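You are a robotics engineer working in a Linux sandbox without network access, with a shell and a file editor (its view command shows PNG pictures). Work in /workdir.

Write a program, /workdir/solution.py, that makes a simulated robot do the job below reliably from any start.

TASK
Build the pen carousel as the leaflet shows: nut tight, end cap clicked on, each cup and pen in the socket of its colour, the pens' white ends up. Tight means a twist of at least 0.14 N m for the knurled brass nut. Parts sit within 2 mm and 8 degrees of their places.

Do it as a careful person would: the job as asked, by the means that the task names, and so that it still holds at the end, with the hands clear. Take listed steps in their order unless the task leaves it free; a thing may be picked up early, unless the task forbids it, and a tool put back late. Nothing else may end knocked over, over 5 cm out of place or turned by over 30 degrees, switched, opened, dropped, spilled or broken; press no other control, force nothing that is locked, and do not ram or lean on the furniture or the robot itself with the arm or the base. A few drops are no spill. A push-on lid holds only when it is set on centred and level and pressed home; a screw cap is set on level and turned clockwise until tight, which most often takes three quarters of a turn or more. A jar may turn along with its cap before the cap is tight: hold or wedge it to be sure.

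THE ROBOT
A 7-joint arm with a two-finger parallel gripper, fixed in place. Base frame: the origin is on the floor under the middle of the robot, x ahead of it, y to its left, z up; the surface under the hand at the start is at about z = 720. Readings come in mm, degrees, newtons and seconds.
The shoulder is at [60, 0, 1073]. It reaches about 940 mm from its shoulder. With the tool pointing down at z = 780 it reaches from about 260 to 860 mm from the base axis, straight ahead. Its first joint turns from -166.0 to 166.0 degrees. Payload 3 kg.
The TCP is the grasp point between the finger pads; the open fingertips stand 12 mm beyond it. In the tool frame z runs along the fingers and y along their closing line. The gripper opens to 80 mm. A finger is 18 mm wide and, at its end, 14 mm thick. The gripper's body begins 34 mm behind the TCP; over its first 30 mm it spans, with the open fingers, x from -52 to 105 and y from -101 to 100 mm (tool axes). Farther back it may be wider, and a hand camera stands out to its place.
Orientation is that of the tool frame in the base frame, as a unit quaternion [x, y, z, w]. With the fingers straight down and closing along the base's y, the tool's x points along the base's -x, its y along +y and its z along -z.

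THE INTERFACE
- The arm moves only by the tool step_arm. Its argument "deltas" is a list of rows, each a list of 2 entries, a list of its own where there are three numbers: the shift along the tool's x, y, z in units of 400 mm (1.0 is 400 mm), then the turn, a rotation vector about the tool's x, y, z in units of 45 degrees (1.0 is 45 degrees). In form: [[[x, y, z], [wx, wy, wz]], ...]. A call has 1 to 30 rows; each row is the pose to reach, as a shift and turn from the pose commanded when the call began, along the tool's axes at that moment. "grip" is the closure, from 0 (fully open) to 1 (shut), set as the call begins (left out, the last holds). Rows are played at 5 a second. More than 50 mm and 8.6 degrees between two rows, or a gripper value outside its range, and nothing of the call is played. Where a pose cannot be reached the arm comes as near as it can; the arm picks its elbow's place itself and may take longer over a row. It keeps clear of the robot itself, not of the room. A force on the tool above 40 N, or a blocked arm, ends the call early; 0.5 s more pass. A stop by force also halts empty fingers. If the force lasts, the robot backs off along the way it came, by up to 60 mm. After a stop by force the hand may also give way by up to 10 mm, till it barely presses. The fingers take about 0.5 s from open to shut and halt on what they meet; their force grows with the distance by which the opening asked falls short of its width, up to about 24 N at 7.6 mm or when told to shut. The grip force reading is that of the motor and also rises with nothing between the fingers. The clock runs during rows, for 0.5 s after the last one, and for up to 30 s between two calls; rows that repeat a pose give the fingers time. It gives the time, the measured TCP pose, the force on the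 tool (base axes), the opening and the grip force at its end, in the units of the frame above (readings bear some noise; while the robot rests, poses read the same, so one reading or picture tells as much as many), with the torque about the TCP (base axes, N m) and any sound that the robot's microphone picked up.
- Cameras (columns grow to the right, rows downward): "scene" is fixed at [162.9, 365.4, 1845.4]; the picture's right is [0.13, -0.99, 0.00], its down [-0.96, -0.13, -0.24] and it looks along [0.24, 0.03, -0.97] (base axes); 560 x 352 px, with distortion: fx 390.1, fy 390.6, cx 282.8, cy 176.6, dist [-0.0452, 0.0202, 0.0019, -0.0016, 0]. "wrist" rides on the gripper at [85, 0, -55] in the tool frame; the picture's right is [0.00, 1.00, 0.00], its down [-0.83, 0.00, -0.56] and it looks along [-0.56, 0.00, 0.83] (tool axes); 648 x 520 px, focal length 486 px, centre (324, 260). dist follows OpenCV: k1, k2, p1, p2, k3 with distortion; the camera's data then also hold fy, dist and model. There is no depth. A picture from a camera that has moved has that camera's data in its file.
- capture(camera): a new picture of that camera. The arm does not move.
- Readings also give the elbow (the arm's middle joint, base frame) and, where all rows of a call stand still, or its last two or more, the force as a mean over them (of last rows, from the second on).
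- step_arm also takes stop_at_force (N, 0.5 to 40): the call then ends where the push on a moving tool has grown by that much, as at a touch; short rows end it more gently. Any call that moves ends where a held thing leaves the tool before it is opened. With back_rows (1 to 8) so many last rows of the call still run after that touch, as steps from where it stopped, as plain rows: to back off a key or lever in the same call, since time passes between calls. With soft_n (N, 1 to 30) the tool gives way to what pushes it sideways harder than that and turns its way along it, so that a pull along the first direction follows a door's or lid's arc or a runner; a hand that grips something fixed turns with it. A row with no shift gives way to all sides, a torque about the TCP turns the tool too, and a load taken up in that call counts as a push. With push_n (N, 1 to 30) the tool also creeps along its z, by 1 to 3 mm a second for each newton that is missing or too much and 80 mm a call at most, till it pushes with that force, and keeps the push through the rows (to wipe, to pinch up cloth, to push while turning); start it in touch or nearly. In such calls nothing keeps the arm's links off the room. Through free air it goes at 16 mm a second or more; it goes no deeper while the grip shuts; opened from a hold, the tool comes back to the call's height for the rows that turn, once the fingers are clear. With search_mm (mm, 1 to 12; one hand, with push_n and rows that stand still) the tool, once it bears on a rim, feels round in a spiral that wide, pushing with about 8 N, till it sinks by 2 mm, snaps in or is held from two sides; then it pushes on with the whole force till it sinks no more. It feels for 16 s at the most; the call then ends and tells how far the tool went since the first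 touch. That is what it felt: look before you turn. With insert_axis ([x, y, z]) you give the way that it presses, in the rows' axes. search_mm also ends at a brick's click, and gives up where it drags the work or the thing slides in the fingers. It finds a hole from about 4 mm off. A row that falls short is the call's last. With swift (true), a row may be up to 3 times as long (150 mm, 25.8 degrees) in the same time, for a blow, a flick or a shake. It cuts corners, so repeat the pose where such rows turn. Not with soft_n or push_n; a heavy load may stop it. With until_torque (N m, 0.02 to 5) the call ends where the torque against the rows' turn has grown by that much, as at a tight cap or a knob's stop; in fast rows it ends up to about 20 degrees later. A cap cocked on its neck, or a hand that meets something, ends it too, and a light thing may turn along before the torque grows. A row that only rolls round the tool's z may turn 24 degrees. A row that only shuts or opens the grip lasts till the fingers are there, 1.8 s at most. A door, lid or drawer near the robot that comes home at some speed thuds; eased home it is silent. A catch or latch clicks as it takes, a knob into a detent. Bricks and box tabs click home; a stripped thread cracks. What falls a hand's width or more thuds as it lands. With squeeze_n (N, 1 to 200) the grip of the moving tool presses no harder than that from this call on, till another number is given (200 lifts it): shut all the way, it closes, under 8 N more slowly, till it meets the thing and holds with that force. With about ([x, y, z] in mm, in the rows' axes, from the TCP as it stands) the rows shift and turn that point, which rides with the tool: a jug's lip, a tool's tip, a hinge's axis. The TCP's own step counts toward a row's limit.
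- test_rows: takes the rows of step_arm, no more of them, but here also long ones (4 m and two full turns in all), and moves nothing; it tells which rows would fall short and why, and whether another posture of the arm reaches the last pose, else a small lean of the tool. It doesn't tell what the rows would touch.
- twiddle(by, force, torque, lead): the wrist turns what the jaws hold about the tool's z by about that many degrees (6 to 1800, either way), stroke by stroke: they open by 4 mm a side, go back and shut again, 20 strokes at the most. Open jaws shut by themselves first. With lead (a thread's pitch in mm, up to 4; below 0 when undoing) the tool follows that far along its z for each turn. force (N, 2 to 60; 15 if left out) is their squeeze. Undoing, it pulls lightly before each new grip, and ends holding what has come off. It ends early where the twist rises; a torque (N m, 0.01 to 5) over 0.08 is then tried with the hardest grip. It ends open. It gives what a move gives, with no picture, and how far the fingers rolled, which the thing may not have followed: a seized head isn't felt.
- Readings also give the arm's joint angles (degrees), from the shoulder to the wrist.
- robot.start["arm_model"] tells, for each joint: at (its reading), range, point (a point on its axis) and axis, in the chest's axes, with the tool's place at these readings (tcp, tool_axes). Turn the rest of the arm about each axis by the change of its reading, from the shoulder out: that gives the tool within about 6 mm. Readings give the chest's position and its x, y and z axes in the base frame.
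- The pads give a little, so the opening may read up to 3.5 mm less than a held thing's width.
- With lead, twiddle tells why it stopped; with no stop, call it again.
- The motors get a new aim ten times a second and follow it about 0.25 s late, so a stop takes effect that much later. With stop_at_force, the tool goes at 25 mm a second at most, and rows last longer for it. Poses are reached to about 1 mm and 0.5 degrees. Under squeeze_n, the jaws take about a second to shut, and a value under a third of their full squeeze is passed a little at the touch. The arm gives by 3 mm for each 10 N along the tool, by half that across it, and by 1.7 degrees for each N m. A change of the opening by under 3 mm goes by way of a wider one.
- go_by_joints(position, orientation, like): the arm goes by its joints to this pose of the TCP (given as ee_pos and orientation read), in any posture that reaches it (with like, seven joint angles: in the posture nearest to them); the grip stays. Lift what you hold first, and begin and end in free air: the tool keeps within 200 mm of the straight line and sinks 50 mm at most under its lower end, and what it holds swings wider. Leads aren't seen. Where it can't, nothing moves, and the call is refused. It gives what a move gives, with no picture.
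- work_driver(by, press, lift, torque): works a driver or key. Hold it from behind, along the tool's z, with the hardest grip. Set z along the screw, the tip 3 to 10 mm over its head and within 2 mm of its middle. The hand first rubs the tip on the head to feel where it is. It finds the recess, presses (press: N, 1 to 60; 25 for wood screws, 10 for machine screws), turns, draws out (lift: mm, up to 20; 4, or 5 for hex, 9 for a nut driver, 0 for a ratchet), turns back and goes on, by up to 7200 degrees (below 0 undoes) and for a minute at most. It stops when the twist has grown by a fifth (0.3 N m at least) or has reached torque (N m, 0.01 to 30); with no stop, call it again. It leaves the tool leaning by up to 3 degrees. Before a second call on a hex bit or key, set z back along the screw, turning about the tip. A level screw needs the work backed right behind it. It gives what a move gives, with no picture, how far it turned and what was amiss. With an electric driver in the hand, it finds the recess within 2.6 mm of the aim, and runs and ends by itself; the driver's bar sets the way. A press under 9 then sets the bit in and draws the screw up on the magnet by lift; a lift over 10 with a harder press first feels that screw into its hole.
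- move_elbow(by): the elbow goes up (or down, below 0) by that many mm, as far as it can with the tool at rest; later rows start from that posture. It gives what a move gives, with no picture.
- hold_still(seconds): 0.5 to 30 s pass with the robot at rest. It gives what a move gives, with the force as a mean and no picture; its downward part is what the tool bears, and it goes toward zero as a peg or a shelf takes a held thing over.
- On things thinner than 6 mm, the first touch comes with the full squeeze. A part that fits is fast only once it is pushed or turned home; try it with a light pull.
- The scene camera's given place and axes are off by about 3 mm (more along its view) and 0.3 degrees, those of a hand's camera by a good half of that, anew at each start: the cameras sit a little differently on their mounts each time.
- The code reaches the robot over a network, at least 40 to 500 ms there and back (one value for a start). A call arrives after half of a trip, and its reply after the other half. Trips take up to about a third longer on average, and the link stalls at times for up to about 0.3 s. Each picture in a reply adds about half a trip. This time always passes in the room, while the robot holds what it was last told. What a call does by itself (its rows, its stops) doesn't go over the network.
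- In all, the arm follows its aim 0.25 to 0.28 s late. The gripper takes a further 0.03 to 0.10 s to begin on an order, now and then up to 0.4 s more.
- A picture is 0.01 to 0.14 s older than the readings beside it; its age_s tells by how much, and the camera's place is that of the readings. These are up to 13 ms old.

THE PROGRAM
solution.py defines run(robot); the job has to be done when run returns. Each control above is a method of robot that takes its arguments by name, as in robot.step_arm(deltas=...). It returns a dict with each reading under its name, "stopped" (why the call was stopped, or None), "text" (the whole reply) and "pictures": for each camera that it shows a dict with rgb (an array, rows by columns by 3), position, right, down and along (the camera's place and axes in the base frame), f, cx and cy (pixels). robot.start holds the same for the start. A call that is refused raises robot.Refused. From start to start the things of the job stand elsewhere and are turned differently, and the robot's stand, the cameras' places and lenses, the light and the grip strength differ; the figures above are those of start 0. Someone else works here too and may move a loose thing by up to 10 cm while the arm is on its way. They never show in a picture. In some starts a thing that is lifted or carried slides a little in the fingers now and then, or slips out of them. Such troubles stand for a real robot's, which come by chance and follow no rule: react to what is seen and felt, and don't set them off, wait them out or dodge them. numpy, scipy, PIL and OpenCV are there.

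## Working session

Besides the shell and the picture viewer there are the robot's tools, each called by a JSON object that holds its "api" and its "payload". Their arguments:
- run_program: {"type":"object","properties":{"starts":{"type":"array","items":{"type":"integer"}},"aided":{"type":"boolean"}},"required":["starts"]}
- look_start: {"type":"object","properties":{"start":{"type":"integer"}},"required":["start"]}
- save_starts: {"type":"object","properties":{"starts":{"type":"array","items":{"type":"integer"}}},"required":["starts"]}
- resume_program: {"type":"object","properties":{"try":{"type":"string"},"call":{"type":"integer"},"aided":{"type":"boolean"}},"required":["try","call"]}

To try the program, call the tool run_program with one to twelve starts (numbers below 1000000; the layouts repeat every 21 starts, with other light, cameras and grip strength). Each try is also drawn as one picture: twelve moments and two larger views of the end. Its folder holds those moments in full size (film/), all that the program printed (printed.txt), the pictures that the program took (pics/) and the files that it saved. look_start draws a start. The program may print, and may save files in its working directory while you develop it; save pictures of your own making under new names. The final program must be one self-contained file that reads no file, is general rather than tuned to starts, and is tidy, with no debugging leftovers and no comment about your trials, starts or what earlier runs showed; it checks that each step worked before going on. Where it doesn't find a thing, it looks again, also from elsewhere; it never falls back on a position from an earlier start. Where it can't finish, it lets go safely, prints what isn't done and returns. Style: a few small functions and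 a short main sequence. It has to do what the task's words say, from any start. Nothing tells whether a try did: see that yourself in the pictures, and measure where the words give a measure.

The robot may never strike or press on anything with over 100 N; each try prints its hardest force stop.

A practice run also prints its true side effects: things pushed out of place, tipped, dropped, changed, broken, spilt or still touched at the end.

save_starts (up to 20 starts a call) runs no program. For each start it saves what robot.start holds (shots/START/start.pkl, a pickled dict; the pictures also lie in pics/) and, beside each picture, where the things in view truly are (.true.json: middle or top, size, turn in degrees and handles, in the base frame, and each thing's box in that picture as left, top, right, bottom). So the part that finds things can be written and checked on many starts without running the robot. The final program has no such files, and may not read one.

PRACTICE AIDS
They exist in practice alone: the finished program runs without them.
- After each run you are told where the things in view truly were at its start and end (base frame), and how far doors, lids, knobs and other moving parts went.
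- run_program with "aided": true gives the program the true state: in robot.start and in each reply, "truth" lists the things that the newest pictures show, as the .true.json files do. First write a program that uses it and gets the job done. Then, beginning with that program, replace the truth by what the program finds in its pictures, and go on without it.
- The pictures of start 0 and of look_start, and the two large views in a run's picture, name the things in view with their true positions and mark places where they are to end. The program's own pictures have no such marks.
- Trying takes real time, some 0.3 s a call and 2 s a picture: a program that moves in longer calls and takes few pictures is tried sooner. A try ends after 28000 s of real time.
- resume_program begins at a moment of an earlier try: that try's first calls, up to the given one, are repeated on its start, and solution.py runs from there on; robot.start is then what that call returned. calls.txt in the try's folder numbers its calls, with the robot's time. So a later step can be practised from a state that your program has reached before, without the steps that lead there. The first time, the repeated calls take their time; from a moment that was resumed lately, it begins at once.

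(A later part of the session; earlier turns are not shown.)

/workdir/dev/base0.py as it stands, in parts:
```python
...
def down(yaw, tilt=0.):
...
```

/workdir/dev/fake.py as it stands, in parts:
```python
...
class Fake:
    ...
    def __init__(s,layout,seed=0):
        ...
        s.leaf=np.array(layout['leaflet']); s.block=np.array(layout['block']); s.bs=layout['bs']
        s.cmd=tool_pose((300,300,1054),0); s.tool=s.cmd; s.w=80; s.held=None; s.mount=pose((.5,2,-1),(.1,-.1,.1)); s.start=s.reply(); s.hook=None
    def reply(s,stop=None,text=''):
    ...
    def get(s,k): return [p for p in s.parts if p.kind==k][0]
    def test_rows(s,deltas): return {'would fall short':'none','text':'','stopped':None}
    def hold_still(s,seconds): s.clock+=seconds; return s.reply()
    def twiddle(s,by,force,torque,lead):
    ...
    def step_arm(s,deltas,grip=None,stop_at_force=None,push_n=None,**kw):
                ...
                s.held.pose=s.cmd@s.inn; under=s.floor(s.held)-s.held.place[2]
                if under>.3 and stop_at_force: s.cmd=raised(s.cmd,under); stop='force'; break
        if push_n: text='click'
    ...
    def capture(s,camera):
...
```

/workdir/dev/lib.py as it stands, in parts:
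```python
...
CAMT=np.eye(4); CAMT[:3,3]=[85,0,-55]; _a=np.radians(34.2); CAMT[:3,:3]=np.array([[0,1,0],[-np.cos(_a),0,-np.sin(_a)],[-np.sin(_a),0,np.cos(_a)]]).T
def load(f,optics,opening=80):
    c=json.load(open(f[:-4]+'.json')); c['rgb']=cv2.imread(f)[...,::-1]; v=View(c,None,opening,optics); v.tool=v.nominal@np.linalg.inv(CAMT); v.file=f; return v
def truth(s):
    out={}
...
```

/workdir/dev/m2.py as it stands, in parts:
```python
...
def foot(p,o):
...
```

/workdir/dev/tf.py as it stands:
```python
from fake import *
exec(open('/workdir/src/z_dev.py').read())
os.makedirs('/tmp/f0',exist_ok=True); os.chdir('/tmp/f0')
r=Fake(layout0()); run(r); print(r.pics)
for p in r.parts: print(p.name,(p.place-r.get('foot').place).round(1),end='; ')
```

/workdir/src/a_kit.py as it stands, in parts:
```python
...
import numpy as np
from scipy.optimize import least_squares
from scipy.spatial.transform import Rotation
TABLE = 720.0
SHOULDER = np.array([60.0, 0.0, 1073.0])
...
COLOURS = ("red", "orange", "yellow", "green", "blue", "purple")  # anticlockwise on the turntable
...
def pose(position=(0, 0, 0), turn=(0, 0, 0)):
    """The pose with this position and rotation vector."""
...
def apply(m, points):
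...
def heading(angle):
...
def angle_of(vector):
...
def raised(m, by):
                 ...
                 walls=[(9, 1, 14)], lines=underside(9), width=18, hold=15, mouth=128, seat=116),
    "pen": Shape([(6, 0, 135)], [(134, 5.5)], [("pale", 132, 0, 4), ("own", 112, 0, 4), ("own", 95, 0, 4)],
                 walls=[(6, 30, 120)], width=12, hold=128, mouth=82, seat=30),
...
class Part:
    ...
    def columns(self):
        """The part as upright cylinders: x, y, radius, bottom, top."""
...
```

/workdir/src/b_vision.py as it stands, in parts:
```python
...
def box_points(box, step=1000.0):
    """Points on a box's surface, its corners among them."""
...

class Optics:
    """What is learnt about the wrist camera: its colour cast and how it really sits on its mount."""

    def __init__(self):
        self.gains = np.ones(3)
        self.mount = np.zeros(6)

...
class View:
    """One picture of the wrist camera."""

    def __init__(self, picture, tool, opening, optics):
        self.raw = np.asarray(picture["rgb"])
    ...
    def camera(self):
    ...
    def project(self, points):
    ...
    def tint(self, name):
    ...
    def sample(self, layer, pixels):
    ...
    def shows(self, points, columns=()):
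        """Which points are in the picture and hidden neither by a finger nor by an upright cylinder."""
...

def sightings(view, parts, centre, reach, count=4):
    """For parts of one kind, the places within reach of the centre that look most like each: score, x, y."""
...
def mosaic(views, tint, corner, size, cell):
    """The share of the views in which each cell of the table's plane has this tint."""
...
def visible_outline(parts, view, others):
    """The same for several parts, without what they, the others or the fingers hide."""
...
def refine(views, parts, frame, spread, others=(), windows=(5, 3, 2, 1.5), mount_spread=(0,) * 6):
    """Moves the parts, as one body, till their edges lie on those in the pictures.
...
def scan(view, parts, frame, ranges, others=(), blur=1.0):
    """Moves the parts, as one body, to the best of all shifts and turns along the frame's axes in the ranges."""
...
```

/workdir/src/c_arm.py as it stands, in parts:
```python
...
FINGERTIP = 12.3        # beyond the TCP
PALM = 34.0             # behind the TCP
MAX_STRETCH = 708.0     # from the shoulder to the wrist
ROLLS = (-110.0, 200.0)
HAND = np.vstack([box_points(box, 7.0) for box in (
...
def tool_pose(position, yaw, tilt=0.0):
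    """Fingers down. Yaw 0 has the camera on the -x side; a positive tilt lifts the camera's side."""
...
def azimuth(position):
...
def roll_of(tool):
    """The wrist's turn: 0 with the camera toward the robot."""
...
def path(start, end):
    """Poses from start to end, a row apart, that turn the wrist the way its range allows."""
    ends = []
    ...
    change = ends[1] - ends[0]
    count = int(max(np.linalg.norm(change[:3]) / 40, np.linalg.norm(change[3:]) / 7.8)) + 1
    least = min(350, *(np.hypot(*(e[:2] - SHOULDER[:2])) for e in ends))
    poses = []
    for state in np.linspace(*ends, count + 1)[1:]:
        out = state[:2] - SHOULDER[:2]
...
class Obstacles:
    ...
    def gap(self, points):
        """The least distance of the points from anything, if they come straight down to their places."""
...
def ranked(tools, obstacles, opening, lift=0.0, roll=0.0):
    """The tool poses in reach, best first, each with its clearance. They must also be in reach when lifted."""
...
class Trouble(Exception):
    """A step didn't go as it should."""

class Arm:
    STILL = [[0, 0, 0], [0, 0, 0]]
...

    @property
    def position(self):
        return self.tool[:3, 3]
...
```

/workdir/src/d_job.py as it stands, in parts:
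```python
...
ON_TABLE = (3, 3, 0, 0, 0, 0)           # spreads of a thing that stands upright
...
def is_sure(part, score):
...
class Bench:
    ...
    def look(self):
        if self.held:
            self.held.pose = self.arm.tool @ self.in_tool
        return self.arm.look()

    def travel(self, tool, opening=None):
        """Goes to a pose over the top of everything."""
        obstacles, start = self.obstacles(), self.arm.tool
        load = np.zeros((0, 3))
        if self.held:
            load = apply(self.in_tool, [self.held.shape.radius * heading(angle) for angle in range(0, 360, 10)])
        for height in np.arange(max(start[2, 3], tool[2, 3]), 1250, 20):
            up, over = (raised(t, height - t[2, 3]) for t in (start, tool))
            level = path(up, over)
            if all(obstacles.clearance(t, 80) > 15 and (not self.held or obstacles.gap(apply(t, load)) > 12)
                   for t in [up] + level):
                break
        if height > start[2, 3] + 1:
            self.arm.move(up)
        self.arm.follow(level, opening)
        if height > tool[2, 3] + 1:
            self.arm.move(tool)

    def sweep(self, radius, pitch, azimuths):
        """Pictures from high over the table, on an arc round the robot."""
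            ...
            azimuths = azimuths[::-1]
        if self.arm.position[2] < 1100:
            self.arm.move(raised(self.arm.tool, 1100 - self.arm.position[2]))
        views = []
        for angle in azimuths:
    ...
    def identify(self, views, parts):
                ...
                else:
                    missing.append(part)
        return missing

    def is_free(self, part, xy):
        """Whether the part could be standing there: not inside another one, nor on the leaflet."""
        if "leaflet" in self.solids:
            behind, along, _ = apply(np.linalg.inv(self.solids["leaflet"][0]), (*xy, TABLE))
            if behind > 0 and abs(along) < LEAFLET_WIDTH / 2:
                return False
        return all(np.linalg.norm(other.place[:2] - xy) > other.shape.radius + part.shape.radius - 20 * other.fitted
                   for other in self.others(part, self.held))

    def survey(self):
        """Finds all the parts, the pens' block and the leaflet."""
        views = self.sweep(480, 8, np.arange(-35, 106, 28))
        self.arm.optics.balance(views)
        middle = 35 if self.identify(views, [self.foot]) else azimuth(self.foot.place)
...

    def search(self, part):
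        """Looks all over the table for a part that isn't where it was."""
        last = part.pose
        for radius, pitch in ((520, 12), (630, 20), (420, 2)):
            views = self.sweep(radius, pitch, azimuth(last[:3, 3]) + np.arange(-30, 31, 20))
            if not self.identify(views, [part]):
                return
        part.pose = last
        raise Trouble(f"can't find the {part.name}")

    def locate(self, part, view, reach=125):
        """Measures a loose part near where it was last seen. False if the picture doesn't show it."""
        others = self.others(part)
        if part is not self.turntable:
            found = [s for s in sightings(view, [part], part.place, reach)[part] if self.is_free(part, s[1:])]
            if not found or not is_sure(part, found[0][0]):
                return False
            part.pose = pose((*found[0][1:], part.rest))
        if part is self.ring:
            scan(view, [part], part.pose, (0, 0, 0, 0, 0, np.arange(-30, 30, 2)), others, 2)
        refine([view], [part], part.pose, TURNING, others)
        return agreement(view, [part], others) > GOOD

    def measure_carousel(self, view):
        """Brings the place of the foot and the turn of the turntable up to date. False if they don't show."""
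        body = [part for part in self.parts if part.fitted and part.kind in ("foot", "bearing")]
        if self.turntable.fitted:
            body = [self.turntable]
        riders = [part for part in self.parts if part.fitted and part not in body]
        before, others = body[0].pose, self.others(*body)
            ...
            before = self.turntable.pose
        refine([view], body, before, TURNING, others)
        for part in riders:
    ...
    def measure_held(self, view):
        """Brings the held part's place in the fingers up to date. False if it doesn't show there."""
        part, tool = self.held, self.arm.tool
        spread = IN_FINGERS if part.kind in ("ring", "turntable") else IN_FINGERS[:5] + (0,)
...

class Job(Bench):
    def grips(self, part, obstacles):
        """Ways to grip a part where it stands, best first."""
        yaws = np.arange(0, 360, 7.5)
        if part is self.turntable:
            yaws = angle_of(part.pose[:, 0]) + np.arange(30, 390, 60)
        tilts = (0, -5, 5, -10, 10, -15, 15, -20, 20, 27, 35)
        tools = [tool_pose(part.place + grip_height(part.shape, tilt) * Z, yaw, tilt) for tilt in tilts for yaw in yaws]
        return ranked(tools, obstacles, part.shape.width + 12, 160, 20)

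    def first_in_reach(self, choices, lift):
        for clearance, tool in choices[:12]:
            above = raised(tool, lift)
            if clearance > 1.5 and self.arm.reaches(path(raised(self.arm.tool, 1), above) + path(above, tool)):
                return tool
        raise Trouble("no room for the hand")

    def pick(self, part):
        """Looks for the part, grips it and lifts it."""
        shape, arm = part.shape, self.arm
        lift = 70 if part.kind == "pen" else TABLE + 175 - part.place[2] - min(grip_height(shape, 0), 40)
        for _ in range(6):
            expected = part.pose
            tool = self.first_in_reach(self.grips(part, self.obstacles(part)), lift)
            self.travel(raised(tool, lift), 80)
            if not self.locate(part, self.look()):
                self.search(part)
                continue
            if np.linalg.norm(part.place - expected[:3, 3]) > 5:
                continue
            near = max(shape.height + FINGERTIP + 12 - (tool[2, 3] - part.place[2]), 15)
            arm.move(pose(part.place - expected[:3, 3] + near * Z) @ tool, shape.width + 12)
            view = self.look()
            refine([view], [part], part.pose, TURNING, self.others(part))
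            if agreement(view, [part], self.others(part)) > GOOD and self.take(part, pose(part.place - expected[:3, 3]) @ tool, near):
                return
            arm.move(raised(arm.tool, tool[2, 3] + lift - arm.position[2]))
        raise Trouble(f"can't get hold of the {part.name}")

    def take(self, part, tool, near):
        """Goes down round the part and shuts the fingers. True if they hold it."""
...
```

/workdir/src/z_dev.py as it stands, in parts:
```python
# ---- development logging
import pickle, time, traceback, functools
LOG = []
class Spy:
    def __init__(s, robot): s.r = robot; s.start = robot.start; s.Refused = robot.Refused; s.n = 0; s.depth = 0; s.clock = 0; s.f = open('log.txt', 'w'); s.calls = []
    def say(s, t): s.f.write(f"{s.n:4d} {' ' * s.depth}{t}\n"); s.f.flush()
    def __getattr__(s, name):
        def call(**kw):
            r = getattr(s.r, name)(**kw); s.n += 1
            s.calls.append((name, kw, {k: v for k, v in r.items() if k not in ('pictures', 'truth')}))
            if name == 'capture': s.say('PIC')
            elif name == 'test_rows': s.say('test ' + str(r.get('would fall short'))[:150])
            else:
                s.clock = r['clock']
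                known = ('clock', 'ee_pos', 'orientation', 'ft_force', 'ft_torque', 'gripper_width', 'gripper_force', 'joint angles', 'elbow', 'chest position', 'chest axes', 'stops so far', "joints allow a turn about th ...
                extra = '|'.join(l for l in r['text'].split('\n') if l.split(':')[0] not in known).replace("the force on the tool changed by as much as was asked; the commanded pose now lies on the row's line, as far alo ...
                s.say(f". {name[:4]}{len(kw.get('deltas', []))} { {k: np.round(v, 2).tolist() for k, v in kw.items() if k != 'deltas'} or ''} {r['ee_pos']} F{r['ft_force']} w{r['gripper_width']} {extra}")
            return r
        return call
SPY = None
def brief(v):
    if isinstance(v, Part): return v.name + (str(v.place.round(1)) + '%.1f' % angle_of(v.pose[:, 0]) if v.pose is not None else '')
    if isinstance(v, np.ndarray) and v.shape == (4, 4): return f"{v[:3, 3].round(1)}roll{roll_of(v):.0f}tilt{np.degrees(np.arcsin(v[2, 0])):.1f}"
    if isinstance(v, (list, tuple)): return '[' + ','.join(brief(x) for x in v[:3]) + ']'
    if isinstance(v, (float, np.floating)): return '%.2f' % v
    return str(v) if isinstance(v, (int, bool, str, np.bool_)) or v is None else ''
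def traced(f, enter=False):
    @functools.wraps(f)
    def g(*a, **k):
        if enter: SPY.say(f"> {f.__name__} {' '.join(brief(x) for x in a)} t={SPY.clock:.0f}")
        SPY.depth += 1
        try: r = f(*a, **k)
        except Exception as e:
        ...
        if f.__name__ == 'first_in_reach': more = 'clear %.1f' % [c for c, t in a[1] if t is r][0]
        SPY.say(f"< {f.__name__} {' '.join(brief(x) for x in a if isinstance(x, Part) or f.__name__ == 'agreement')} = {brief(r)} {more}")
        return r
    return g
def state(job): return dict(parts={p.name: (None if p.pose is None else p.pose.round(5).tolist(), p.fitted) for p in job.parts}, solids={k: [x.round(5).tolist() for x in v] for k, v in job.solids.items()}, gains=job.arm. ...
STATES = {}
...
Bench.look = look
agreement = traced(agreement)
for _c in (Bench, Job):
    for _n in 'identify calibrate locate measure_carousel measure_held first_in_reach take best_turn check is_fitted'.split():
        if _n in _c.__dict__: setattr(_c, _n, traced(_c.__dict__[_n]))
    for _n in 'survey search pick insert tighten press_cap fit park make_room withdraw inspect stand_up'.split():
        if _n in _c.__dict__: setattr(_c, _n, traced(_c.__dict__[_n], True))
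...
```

View /workdir/v/a.png

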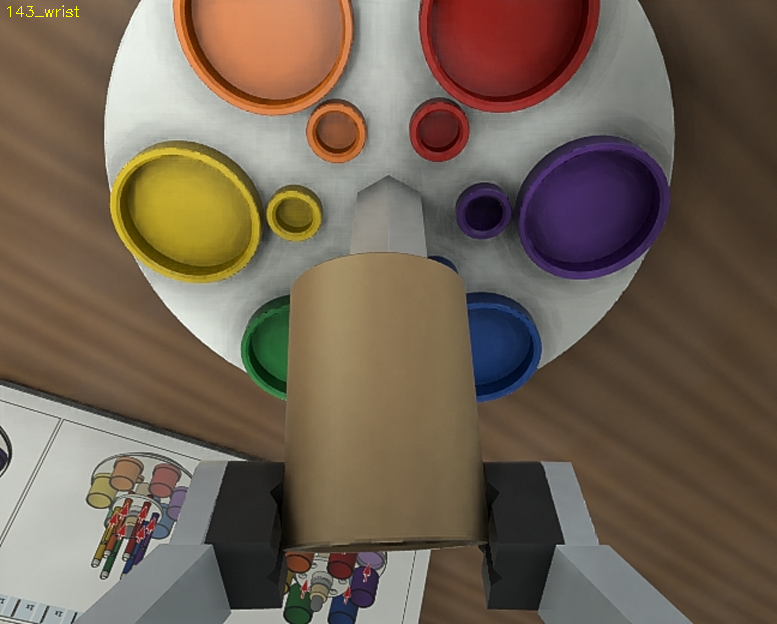

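```bash
cd /workdir; python3 - <<'E'
s=open('src/a_kit.py').read()
s=s.replace('''[("pale", 132, 0, 4), ("own", 112, 0, 4), ("own", 95, 0, 4)]''','''[("pale", 133, 0, 4), ("vivid", 108, 0, 5)]''')
s=s.replace("from scipy.optimize import least_squares","from scipy.optimize import least_squares, linear_sum_assignment")
open('src/a_kit.py','w').write(s)

s=open('src/b_vision.py').read()
s=s.replace('''    """What is learnt about the wrist camera: its colour cast and how it really sits on its mount."""

    def __init__(self):
''','''    """What is learnt about the wrist camera: its colour cast and how it really sits on its mount."""

    def __init__(self, picture, tool):
        self.to_tool = np.linalg.inv(camera_pose(picture)) @ tool
''')
s=s.replace('''class Optics:''','''def camera_pose(picture):
    axes = np.transpose([picture[axis] for axis in ("right", "down", "along")])
    return pose(picture["position"], Rotation.from_matrix(axes).as_rotvec(degrees=True))


class Optics:''')
a=s.index("    def __init__(self, picture, tool, opening"); b=s.index("    @property\n    def camera")
s=s[:a]+'''    def __init__(self, picture, opening, optics):
        self.raw = np.asarray(picture["rgb"])
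        self.lens = np.array([[picture["f"], 0, picture["cx"]], [0, picture["f"], picture["cy"]], [0, 0, 1]])
        self.nominal = camera_pose(picture)
        self.tool, self.opening, self.optics = self.nominal @ optics.to_tool, opening, optics
        self.tints, self.sighted = {}, {}

'''+s[b:]
s=s.replace("centre, reach, count=4):","centre, reach, count=8):")
s+='''

def colour_votes(views, part, others):
    """How many points on the near side of an upright part show each colour."""
    votes = np.zeros(len(COLOURS))
    for view in views:
        front = part.shape.radius * heading(angle_of(view.camera[:3, 3] - part.place))
        points = part.place + front + np.outer(np.linspace(0.3, 0.88, 20) * part.shape.height, Z)
        seen = view.shows(points, [(x, y, r + 2, *ends) for q in others for x, y, r, *ends in q.columns()])
        votes += [view.sample(view.tint(colour), view.project(points)) @ seen for colour in COLOURS]
    return votes
'''
open('src/b_vision.py','w').write(s)

s=open('src/c_arm.py').read()
s=s.replace("ROLLS = (-110.0, 200.0)","ROLLS = (-100.0, 205.0)")
s=s.replace('''    count = int(max(np.linalg.norm(change[:3]) / 40, np.linalg.norm(change[3:]) / 7.8)) + 1
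''','''    row = np.arange(int(max(np.linalg.norm(change[:3]) / 40, np.linalg.norm(change[3:]) / 8) + 2.7))
    pace = np.minimum(1, np.minimum((row + 1) / 2, (len(row) - row - 0.5) / 2.5))
''').replace("for state in np.linspace(*ends, count + 1)[1:]:","for state in ends[0] + np.outer(pace.cumsum() / pace.sum(), change):")
s=s.replace("a row apart, that turn","a row apart and eased at both ends, that turn")
a=s.index("class Arm:")
s=s[:a]+'''class Slipped(Trouble):
    """The held part left the fingers."""


def turn_between(a, b):
    return Rotation.from_matrix(a[:3, :3].T @ b[:3, :3]).as_rotvec(degrees=True)


class Arm:
    """Moves the tool. Rows count from the commanded pose, the aim, which the readings only scatter round."""

    def __init__(self, robot):
        self.robot = robot
        self.read(robot.start)
        self.optics = Optics(robot.start["pictures"]["wrist"], self.tool)

    @property
    def position(self):
        return self.tool[:3, 3]

    def read(self, reply, aim=None):
        """Takes in a reply. Without an aim, or far from it, the measured pose becomes the aim."""
        self.tool = pose(reply["ee_pos"], Rotation.from_quat(reply["orientation"]).as_rotvec(degrees=True))
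        self.opening = reply["gripper_width"]
        self.aim = self.tool
        if aim is not None:
            error = self.position - aim[:3, 3]
            if np.linalg.norm(error) < 5 and np.linalg.norm(turn_between(aim, self.tool)) < 1:
                self.aim = pose(0.2 * np.clip(error, -1, 1)) @ aim
        if "left the tool" in str(reply.get("stopped")):
            raise Slipped("it slipped out of the fingers")
        return reply

    def rows(self, poses):
        rows, last = [], np.zeros(3)
        for p in poses:
            turn = turn_between(self.aim, p)
            if np.linalg.norm(turn - last) > 180:
                turn -= 360 * turn / np.linalg.norm(turn)
            rows.append([(apply(np.linalg.inv(self.aim), p[:3, 3]) / 400).tolist(), (turn / 45).tolist()])
            last = turn
        return rows

    def step(self, poses, **options):
        reply, aim = self.robot.step_arm(deltas=self.rows(poses), **options), poses[-1]
        if "on the row's line" in str(reply["stopped"]):
            way = aim[:3, 3] - self.aim[:3, 3]
            aim = pose(way * (way @ (reply["ee_pos"] - aim[:3, 3])) / (way @ way + 1e-9)) @ aim
        elif reply["stopped"] or "push_n" in options:
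            aim = None
        return self.read(reply, aim)

    def reaches(self, poses):
        picked = poses[::-1][::len(poses) // 30 + 1][::-1]
        return not self.robot.test_rows(deltas=self.rows(picked)).get("would fall short")

    def follow(self, poses, opening=None):
        """Moves through free air."""
        options = {} if opening is None else {"grip": float(np.clip(1 - opening / 80, 0, 1))}
        for first in range(0, len(poses), 21):
            reply = self.step(poses[first:first + 21], **options)
            if reply["stopped"]:
                raise Trouble(f"the arm was stopped: {reply['stopped']}")

    def move(self, tool, opening=None):
        self.follow(path(self.aim, tool), opening)

    def rise_to(self, height):
        if height > self.aim[2, 3] + 0.5:
            self.move(raised(self.aim, height - self.aim[2, 3]))

    def feel(self, position, step, force):
        """Goes straight to a position in short rows. True if it got there without the push growing by that force."""
        way = position - self.aim[:3, 3]
        shares = np.linspace(0, 1, int(np.linalg.norm(way) / step) + 2)[1:]
        poses = [pose(way * share) @ self.aim for share in shares]
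        return not any(self.step(poses[first:first + 30], stop_at_force=force)["stopped"]
                       for first in range(0, len(poses), 30))

    def push(self, force, rows=2, **options):
        """Presses straight down."""
        return self.step([self.aim] * rows, push_n=force, insert_axis=(-self.aim[2, :3]).tolist(), **options)

    def grip(self, opening):
        self.follow([self.aim], opening)

    def look(self):
        return View(self.robot.capture(camera="wrist")["pictures"]["wrist"], self.opening, self.optics)
'''
open('src/c_arm.py','w').write(s)

s=open('src/d_job.py').read()
a=s.index("    def travel("); b=s.index("    def sweep(")
s=s[:a]+'''    def travel(self, tool, opening=None):
        """Goes to a pose over the top of everything."""
        arm, obstacles = self.arm, self.obstacles()
        load = [np.zeros(3)]
        if self.held:
            radius = self.held.shape.radius + 20
            load = apply(self.in_tool, box_points(((-radius, -radius, 0), (radius, radius, 1)), 10))
        for height in np.arange(max(arm.aim[2, 3], tool[2, 3]), 1200, 10):
            up, over = (raised(t, height - t[2, 3]) for t in (arm.aim, tool))
            if all(obstacles.clearance(t, 80) > 20 and obstacles.gap(apply(t, load)) > 12
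                   for t in [up] + path(up, over)):
                break
        arm.rise_to(up[2, 3])
        arm.move(over, opening)
        if over[2, 3] > tool[2, 3] + 0.5:
            arm.move(tool)

'''+s[b:]
s=s.replace('''        if self.arm.position[2] < 1100:
            self.arm.move(raised(self.arm.tool, 1100 - self.arm.position[2]))
''','''        self.arm.rise_to(1100)
''')
s=s.replace('''                else:
                    missing.append(part)
        return missing
''','''                else:
                    missing.append(part)
        pens = [part for part in parts if part.kind == "pen"]
        if pens and (set(pens) & set(missing) or not self.sort_pens(views, pens)):
            missing = [part for part in parts if part in missing or part in pens]
        return missing

    def sort_pens(self, views, pens):
        """Pens are found by their white ends; this gives each place the pen of the colour seen there."""
        votes = np.array([colour_votes(views, pen, self.others(pen)) for pen in pens])
        shares = (votes / (votes.sum(1, keepdims=True) + 3))[:, [COLOURS.index(pen.colour) for pen in pens]]
        places, owners = linear_sum_assignment(-shares)
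        for owner, place in zip(owners, [pen.pose for pen in pens]):
            pens[owner].pose = place
        return shares[places, owners].min() > 0.5
''')
a=s.index("    def search("); b=s.index("    def measure_carousel")
s=s[:a]+'''    def search(self, part):
        """Looks all over the table for a part that isn't where it was; for a pen, for all that are left."""
        lost = [p for p in self.of_kind("pen") if not p.fitted] if part.kind == "pen" else [part]
        last, angle, views = [p.pose for p in lost], azimuth(part.place), []
        for radius, pitch in ((520, 12), (630, 20), (420, 2)):
            views += self.sweep(radius, pitch, angle + np.arange(-30, 31, 20))
            if not self.identify(views, lost):
                return
        for p, place in zip(lost, last):
            p.pose = place
        raise Trouble(f"can't find the {part.name}")

    def locate(self, part, view):
        """Measures a loose part near where it was last seen. False if the picture doesn't show it."""
        others = self.others(part)
        if part is not self.turntable:
            found = sightings(view, [part], part.place, 15 if part.kind == "pen" else 125)[part]
            found = [s for s in found if self.is_free(part, s[1:])]
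            if not found or not is_sure(part, found[0][0]):
                return False
            part.pose = pose((*found[0][1:], part.rest))
        if part is self.ring:
            scan(view, [part], part.pose, (0, 0, 0, 0, 0, np.arange(-30, 30, 2)), others, 2)
        refine([view], [part], part.pose, TURNING if part in (self.ring, self.turntable) else ON_TABLE, others)
        if part.kind == "pen" and COLOURS[colour_votes([view], part, others).argmax()] != part.colour:
            return False
        return agreement(view, [part], others) > GOOD

'''+s[b:]
s=s.replace('''        if self.held:
            self.held.pose = self.arm.tool @ self.in_tool
        return self.arm.look()
''','''        view = self.arm.look()
        if self.held:
            self.held.pose = view.tool @ self.in_tool
        return view
''').replace("part, tool = self.held, self.arm.tool","part, tool = self.held, view.tool")
s=s.replace("refine([view], body, before, TURNING, others)","refine([view], body, before, TURNING if self.turntable.fitted else ON_TABLE, others)")
a=s.index("class Job(Bench):")
s=s[:a]+'''class Job(Bench):
    def grips(self, part, obstacles):
        """Ways to grip a part where it stands, best first."""
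        yaws = np.arange(0, 360, 7.5)
        if part is self.turntable:
            yaws = angle_of(part.pose[:, 0]) + np.arange(30, 390, 60)
        tilts = (0, -5, 5, -10, 10, -15, 15, -20, 20, 27, 35)
        tools = [tool_pose(part.place + grip_height(part.shape, tilt) * Z, yaw, tilt) for tilt in tilts for yaw in yaws]
        return ranked(tools, obstacles, part.shape.width + 12, 160, 20)

    def first_in_reach(self, choices, lift):
        for clearance, tool in choices[:12]:
            above = raised(tool, lift)
            if clearance > 1.5 and self.arm.reaches(path(self.arm.aim, above) + path(above, tool)):
                return tool
        raise Trouble("no room for the hand")

    def pick(self, part):
        """Looks for the part and grips it."""
        shape, arm = part.shape, self.arm
        lift = 70 if part.kind == "pen" else 175 - min(grip_height(shape, 0), 40)
        for _ in range(6):
            expected = part.place
            tool = self.first_in_reach(self.grips(part, self.obstacles(part)), lift)
            self.travel(raised(tool, lift), 80)
            if not self.locate(part, self.look()):
                self.search(part)
                continue
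            if np.linalg.norm(part.place - expected) > 5:
                continue
            near = max(shape.height + FINGERTIP + 12 - (tool[2, 3] - part.place[2]), 15)
            arm.move(pose(part.place - expected + near * Z) @ tool, shape.width + 12)
            view, others = self.look(), self.others(part)
            refine([view], [part], part.pose, TURNING if part in (self.ring, self.turntable) else ON_TABLE, others)
            if agreement(view, [part], others) > GOOD and self.take(part, tool[:3, 3] + part.place - expected):
                return
            arm.rise_to(tool[2, 3] + lift)
        raise Trouble(f"can't get hold of the {part.name}")

    def take(self, part, position):
        """Goes down round the part and shuts the fingers. True if they hold it."""
        arm = self.arm
        arm.move(pose(position - arm.aim[:3, 3] + (arm.aim[2, 3] - position[2] - 6) * Z) @ arm.aim)
        if not arm.feel(position + 3 * Z, 3, 8):
            return False
        arm.feel(position, 1, 5)
        arm.grip(0)
        if abs(arm.opening - part.shape.width) > 4:
            arm.grip(part.shape.width + 12)
            return False
        self.held, self.in_tool = part, np.linalg.inv(arm.tool) @ part.pose
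        self.in_tool[1, 3] = -self.in_tool[1, 2] * (arm.position[2] - part.place[2])
        return True

    def let_go(self):
        part, self.held = self.held, None
        part.pose = self.arm.tool @ self.in_tool
        self.arm.grip(part.shape.width + 10)

    def free_spots(self, near):
        """Places on the bare table that are well away from everything, the nearest first."""
        cell, size = 10.0, 121
        corner = self.foot.place[:2] - cell * (size // 2)
        bare = cv2.erode((mosaic(self.views, "wood", corner, size, cell) > 0.5).astype(np.uint8), np.ones((11, 11)))
        spots = corner + cell * np.argwhere(bare)[:, ::-1]
        out = np.linalg.norm(spots - SHOULDER[:2], axis=1)
        keep = (out > 380) & (out < 700)
        for other in self.others(self.held):
            room = {"foot": 230, "pen": 135}.get(other.kind, other.shape.radius + 75)
            keep &= np.linalg.norm(spots - other.place[:2], axis=1) > room
        return sorted(spots[keep], key=lambda spot: np.linalg.norm(spot - near[:2]))

    def put_down(self):
        """Stands the held part on a free spot of the table."""
        part, arm = self.held, self.arm
        for spot in self.free_spots(arm.position)[::5]:
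            tools = [pose((*spot, TABLE), turn * Z) @ np.linalg.inv(self.in_tool) for turn in range(0, 360, 15)]
            choices = ranked(tools, self.obstacles(), part.shape.width + 10, 160, roll_of(arm.aim))
            if choices and choices[0][0] > 4:
                tool = self.first_in_reach(choices, 160)
                self.travel(raised(tool, 15))
                arm.feel(tool[:3, 3] - Z, 1.5, 4)
                self.let_go()
                part.pose = pose((*part.place[:2], TABLE), angle_of(part.pose[:, 0]) * Z)
                arm.rise_to(TABLE + 175)
                return
        raise Trouble("no free spot on the table")

    def make_room(self):
        """Sets aside the parts that the growing carousel would put out of the hand's reach."""
        x, y, _ = self.foot.place
        order = self.in_order()
        for index, part in enumerate(order):
            distance = np.hypot(*(part.place - self.foot.place)[:2])
            if part.kind in ("bearing", "turntable", "pen") or distance > 230:
                continue
            stack = [(99, 38), (45, 93), (15, 138)] + [(93, 73)] * (part.kind == "cup")
            obstacles = self.obstacles(*order[:index + 1])
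            obstacles.columns = np.vstack([obstacles.columns] + [(x, y, r, TABLE, TABLE + top) for r, top in stack])
            choices = self.grips(part, obstacles)
            if distance < 104 + part.shape.radius or not choices or choices[0][0] < 4:
                self.attempt(self.set_aside, part)

    def set_aside(self, part):
        if not self.held:
            self.pick(part)
        self.put_down()

    def goal(self, part):
        """The pose in which the part is to end."""
        frame = self.turntable.pose if self.turntable.fitted else self.foot.pose
        frame = raised(frame, TABLE + part.shape.seat - frame[2, 3])
        if part.colour:
            return frame @ pose(turn=60 * COLOURS.index(part.colour) * Z) @ pose((70 if part.kind == "cup" else 33) * X)
        return frame

    def tool_for(self, turn, height=0.0):
        """The tool pose that has the held part upright at a height over its place, turned by an angle."""
        tool = self.goal(self.held) @ pose(height * Z, turn * Z) @ np.linalg.inv(self.in_tool)
        return raised(tool, 0 if self.held.colour else max(0, SPINDLE_TOP - PALM + 2 - tool[2, 3]))

    def best_turn(self, lift):
        """The turn of the held part on its place that leaves the hand most room."""
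        part = self.held
        turns = np.arange(0, 360, 60 if part is self.ring else 7.5)
        tools = [self.tool_for(turn) for turn in turns]
        beneath = [] if part.colour else [p for p in self.parts if p.fitted]
        choices = ranked(tools, self.obstacles(*beneath), part.shape.width + 10, lift, roll_of(self.arm.aim))
        tool = self.first_in_reach(choices, lift)
        return next(turn for turn, option in zip(turns, tools) if option is tool)

    def line_up(self):
        """Measures the held part and the carousel. Returns where the TCP must be for the part to be in its place."""
        part, view = self.held, self.look()
        if abs(self.arm.opening - part.shape.width) > 4:
            raise Slipped("it slipped out of the fingers")
        if not self.measure_held(view):
            raise Trouble("can't see it in the fingers")
        if part is not self.turntable and not self.measure_carousel(view):
            raise Trouble("can't see the carousel")
        return view.tool[:3, 3] + self.goal(part)[:3, 3] - part.place

    def depth(self):
        """How far the held part is below the mouth of its place."""
        return TABLE + self.held.shape.mouth - (self.arm.tool @ self.in_tool)[2, 3]

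    def insert(self):
        """Carries the held part to its place and lowers it as far as it goes."""
        part, arm, shape = self.held, self.arm, self.held.shape
        rise = shape.mouth - shape.seat
        clear = rise + 20 if part.colour else SPINDLE_TOP - TABLE - shape.seat + 15
        turn = self.best_turn(clear)
        self.travel(self.tool_for(turn, clear))
        self.line_up()
        for _ in range(6):
            arm.move(self.tool_for(turn, rise + 6))
            home = self.line_up()
            if np.linalg.norm(turn_between(arm.tool, self.tool_for(turn))) > 1.2:
                continue
            arm.feel(home + (rise + 3) * Z, 1, 7)
            if not arm.feel(home + max(rise - 7, 0) * Z, 0.7, 7) and self.depth() < 3.5:
                arm.push(8, search_mm=3)
                home[:2] = arm.position[:2]
            if self.depth() > 3.5 and self.lower(home):
                return
            arm.rise_to(home[2] + rise + 6)
        raise Trouble("it won't go into its place")

    def lower(self, home):
        """Lowers the part, once it has entered its place. True if it went as deep as it should."""
        part, arm = self.held, self.arm
        if part.kind in ("nut", "cap"):
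            arm.feel(home, 0.8, 5)
            return True
        lowest = home[2] - 1.5 if part.colour else max(home[2] - 1.5, SPINDLE_TOP - PALM + 2)
        if arm.position[2] > lowest + 8:
            arm.feel(np.r_[home[:2], lowest + 5], 3, 9)
        arm.feel(np.r_[home[:2], lowest], 0.8, 5)
        return arm.position[2] < lowest + 3.5

    def withdraw(self, part):
        """Lifts the hand off a part that is in its place."""
        goal = self.goal(part)
        part.pose = goal @ pose(turn=(angle_of(part.pose[:, 0]) - angle_of(goal[:, 0])) * Z)
        part.fitted = True
        self.arm.rise_to(max(TABLE + 185, self.arm.position[2] + 60))

    def check(self, part):
        view = self.look()
        self.measure_carousel(view)
        if part is self.ring:
            refine([view], [part], part.pose, (0.3, 0.3, 0, 0, 0, 3), self.others(part))
        return agreement(view, [part], self.others(part)) > GOOD

    def tighten(self, nut):
        arm, lead = self.arm, 2.8
        lowest = TABLE + nut.shape.seat + FINGERTIP + 2
        tool = tool_pose((*self.foot.place[:2], nut.place[2] + FINGERTIP + 1), azimuth(self.foot.place) + 45)
        arm.rise_to(tool[2, 3] + 25)
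        arm.move(raised(tool, 25))
        arm.move(tool)
        for _ in range(8):
            room = arm.position[2] - lowest
            by, pitch = (min(1800, 360 * room / lead), lead) if room > 1 else (720, 0.1)
            reply = arm.read(arm.robot.twiddle(by=by, force=15, torque=0.18, lead=pitch))
            if "rose to the torque" in reply["text"]:
                return
        raise Trouble("the nut doesn't get tight")

    def press_cap(self):
        for force in (6, 12, 18, 24, 30):
            if "click" in self.arm.push(force, 8)["text"]:
                return

    def fit(self, part):
        if not self.held:
            self.pick(part)
        self.insert()
        if part.kind == "cap":
            self.press_cap()
        self.let_go()
        if part.kind == "nut":
            self.tighten(part)
        self.withdraw(part)
        self.check(part)

    def attempt(self, step, part):
        """Runs a step, and runs it again after trouble."""
        for tries_left in range(4, -1, -1):
            try:
                return step(part)
            except Trouble as trouble:
                print(f"{part.name}: {trouble}")
                if self.held and abs(self.arm.opening - part.shape.width) > 4:
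                    self.held, part.pose = None, pose((*self.arm.position[:2], part.rest))
                    self.arm.grip(80)
                    self.search(part)
                elif self.held and step != self.set_aside:
                    self.put_down()
                if not tries_left:
                    raise

    def in_order(self):
        kinds = ("bearing", "turntable", "sleeve", "ring", "collar", "nut", "cap", "cup", "pen")
        return [part for kind in kinds for part in self.of_kind(kind)]


def run(robot):
    job = Job(Arm(robot))
    try:
        job.survey()
        job.make_room()
        for part in job.in_order():
            job.attempt(job.fit, part)
    except (Trouble, robot.Refused) as trouble:
        print("Not finished:", trouble)
'''
open('src/d_job.py','w').write(s)

s=open('dev/lib.py').read()
a=s.index("def load("); b=s.index("def truth")
s=s[:a]+'''import pickle
np.set_printoptions(suppress=True,linewidth=200)
def pic(f):
    c=json.load(open(f[:-4]+'.json')); c['rgb']=cv2.imread(f)[...,::-1]; return c
def load(f,optics,opening=80):
    v=View(pic(f),opening,optics); v.file=f; return v
class Run:
    def __init__(s,name):
        s.d=d=glob.glob('/workdir/runs/'+name)[0]; s.calls,s.S=pickle.load(open(d+'/calls.pkl','rb')); fs=sorted(glob.glob(d+'/pics/*wrist.png'))
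        s.files=dict(zip([i for i,c in enumerate(s.calls,1) if c[0]=='capture'],fs[1:])); s.first=fs[0]
        s.T0=min(s.S.items())[1]
    def at(s,n):
        S=s.S[n]; class_=type('A',(),{}); arm=class_(); op=Optics.__new__(Optics); op.gains=np.array(S['gains']); op.mount=np.array(S['mount'])
        op.to_tool=np.array(S['to_tool']) if 'to_tool' in S else np.linalg.inv(camera_pose(pic(s.files[n])))@np.array(S['tool'])
        arm.optics=op; arm.tool=arm.aim=np.array(S['tool']); arm.opening=S['opening']; job=Job(arm); restore(job,S); return job,load(s.files[n],op,S['opening'])
def restore(job,S):
    for p in job.parts:
        m,p.fitted=S['parts'][p.name]; p.pose=None if m is None else np.array(m)
        if p.name==S['held']: job.held=p
    job.solids={k:tuple(np.array(x) for x in v) for k,v in S['solids'].items()}; job.in_tool=None if S['in_tool'] is None else np.array(S['in_tool'])
def overlay(view,parts,others=(),k=2,size=None):
    P,T=visible_outline(parts,view,others); uv=view.project(P); c=(uv.min(0)+uv.max(0))/2 if len(uv) else np.array([324,260]); size=size or 480
    if len(uv): k=min(size/(np.ptp(uv,axis=0).max()+30),6)
    M=np.array([[k,0,size/2-k*c[0]],[0,k,size/2-k*c[1]]]); im=cv2.warpAffine(np.ascontiguousarray(view.raw[...,::-1]),M,(size,size),flags=cv2.INTER_CUBIC)
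    for q in uv: cv2.circle(im,tuple(np.round((k*(q-c)+size/2)*16).astype(int)),14,(0,255,0),-1,cv2.LINE_AA,4)
    return im
def sheet(ims,cols,out='/workdir/v/a.png'):
    ims=list(ims)
    while len(ims)%cols: ims.append(ims[0]*0)
    cv2.imwrite(out,np.vstack([np.hstack(ims[i:i+cols]) for i in range(0,len(ims),cols)]))
'''+s[b:]
open('dev/lib.py','w').write(s)
s=open('src/z_dev.py').read()
s=s.replace("gains=job.arm.optics.gains.tolist(),","gains=job.arm.optics.gains.tolist(), to_tool=job.arm.optics.to_tool.tolist(),").replace("fit park make_room","fit set_aside put_down make_room").replace("best_turn check","best_turn sort_pens lower check")
s=s.replace("""or f.__name__ == 'agreement')}""",""")}""").replace("agreement = traced(agreement)","""_agreement = agreement
AG = []
def agreement(*a):
    r = _agreement(*a); AG.append(round(r, 2)); return r""").replace("""= {brief(r)} {more}")""","""= {brief(r)} {more} {AG or ''}"); AG.clear()""")
s=s.replace("LOG = []","np.set_printoptions(suppress=True)")
open('src/z_dev.py','w').write(s)
s=open('dev/fake.py').read()
s=s.replace("s.start=s.reply(); s.hook=None","s.start=s.reply(); s.start['pictures']=s.capture('wrist')['pictures']; s.hook=None").replace("'would fall short':'none'","'would fall short':None").replace("stop='force'","stop=\"on the row's line\"")
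open('dev/fake.py','w').write(s)
E
cat > dev/t2.py <<'E'
from lib import *
for name in sys.argv[1:]:
    r=Run(name); ns=sorted(r.files)[:12]; job,_=r.at(sorted(r.files)[13]); op=job.arm.optics; op.mount=np.zeros(6); vs=[load(r.files[n],op) for n in ns]; t=truth(int(name.split('start')[1])); job.solids={}
    pens=job.of_kind('pen'); miss=job.identify(vs,pens)
    print(name,[p.name for p in miss],[(p.colour,(p.place[:2]-t[p.name]['centre'][:2]).round(1)) for p in pens if p.name in t and p.pose is not None])
    S=np.array([s for v in vs for s in v.sighted[pens[0]]]); d=np.linalg.norm(S[:,None,1:]-S[:,1:],axis=2)<7; tot=d@S[:,0]**3; out=[]
    for k in range(9):
        i=tot.argmax(); out.append('%.2f/%.2f'%(tot[i],S[d[i],0].max())); tot[np.linalg.norm(S[:,1:]-S[i,1:],axis=1)<12]=0
    print(out)
E
cd dev; export OMP_NUM_THREADS=1; (python3 t2.py 012_start0 012_start3 012_start4 012_start9) & python3 tf.py; wait
```

```text
012_start0 ['red pen', 'orange pen', 'yellow pen', 'green pen', 'blue pen', 'purple pen'] [('red', array([-1.9, -3.4])), ('orange', array([-1.8, -2.7])), ('yellow', array([-1.7, -2.9])), ('green', array([-1.8, -3.2])), ('blue', array([-0.4, -3.4]))]
['1.36/0.80', '1.16/0.81', '1.07/0.82', '0.80/0.76', '0.69/0.71', '0.63/0.69', '0.07/0.41', '0.06/0.40', '0.06/0.39']
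012_start3 ['red pen', 'orange pen', 'yellow pen', 'green pen', 'blue pen', 'purple pen'] [('red', array([-2.7, -1.3])), ('orange', array([-2.3, -1.7])), ('yellow', array([-2.4, -1.9])), ('green', array([-2.1, -2.1])), ('blue', array([-2.1, -0.9]))]
['1.47/0.81', '1.08/0.83', '0.72/0.81', '0.70/0.75', '0.58/0.78', '0.36/0.58', '0.11/0.48', '0.09/0.44', '0.08/0.43']
012_start4 ['red pen', 'orange pen', 'yellow pen', 'green pen', 'blue pen', 'purple pen'] [('red', array([48.9, -6.5])), ('orange', array([ 41. , -53.9])), ('yellow', array([-1. ,  1.8])), ('green', array([ 5.4, 48.9])), ('blue', array([-50.5,   7.8]))]
['1.64/0.83', '1.36/0.79', '0.78/0.72', '0.65/0.69', '0.54/0.70', '0.06/0.40', '0.06/0.40', '0.05/0.38', '0.05/0.37']
012_start9 ['red pen', 'orange pen', 'yellow pen', 'green pen', 'blue pen', 'purple pen'] [('red', array([-49.7,  -1.5])), ('orange', array([ 48.4, -52.6])), ('yellow', array([101.4,  -5.4])), ('green', array([-97.2,  48.3])), ('blue', array([51.6, -4.6]))]
['1.10/0.88', '0.90/0.89', '0.73/0.85', '0.43/0.72', '0.29/0.67', '0.12/0.49', '0.06/0.39', '0.06/0.38', '0.05/0.37']
calls 489 clock 779.700000000036 cpu 203
112
foot [0. 0. 0.]; bearing [ 0.1 -0.1 14. ]; turntable [ 0.1  0.  24. ]; sleeve [ 0.2  0.1 30. ]; ring [ 0.4  0.2 76. ]; collar [ 0.  -0.1 92. ]; red cup [42.4 55.4 30. ]; red pen [20.9 26.6 30. ]; orange cup [-26.8  65.   30. ]; orange pen [-12.3  30.4  30. ]; yellow cup [-69.7   9.4  30. ]; yellow pen [-32.2   4.2  30. ]; green cup [-42.2 -55.4  30. ]; green pen [-20.1 -26.3  30. ]; blue cup [ 27.1 -64.6  30. ]; blue pen [ 13.1 -30.5  30. ]; nut [ -0.3   0.2 101. ]; cap [  0.4  -0.3 116. ]; purple cup [69.2 -8.9 30. ]; purple pen [33.3 -3.7 30. ]; 
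```

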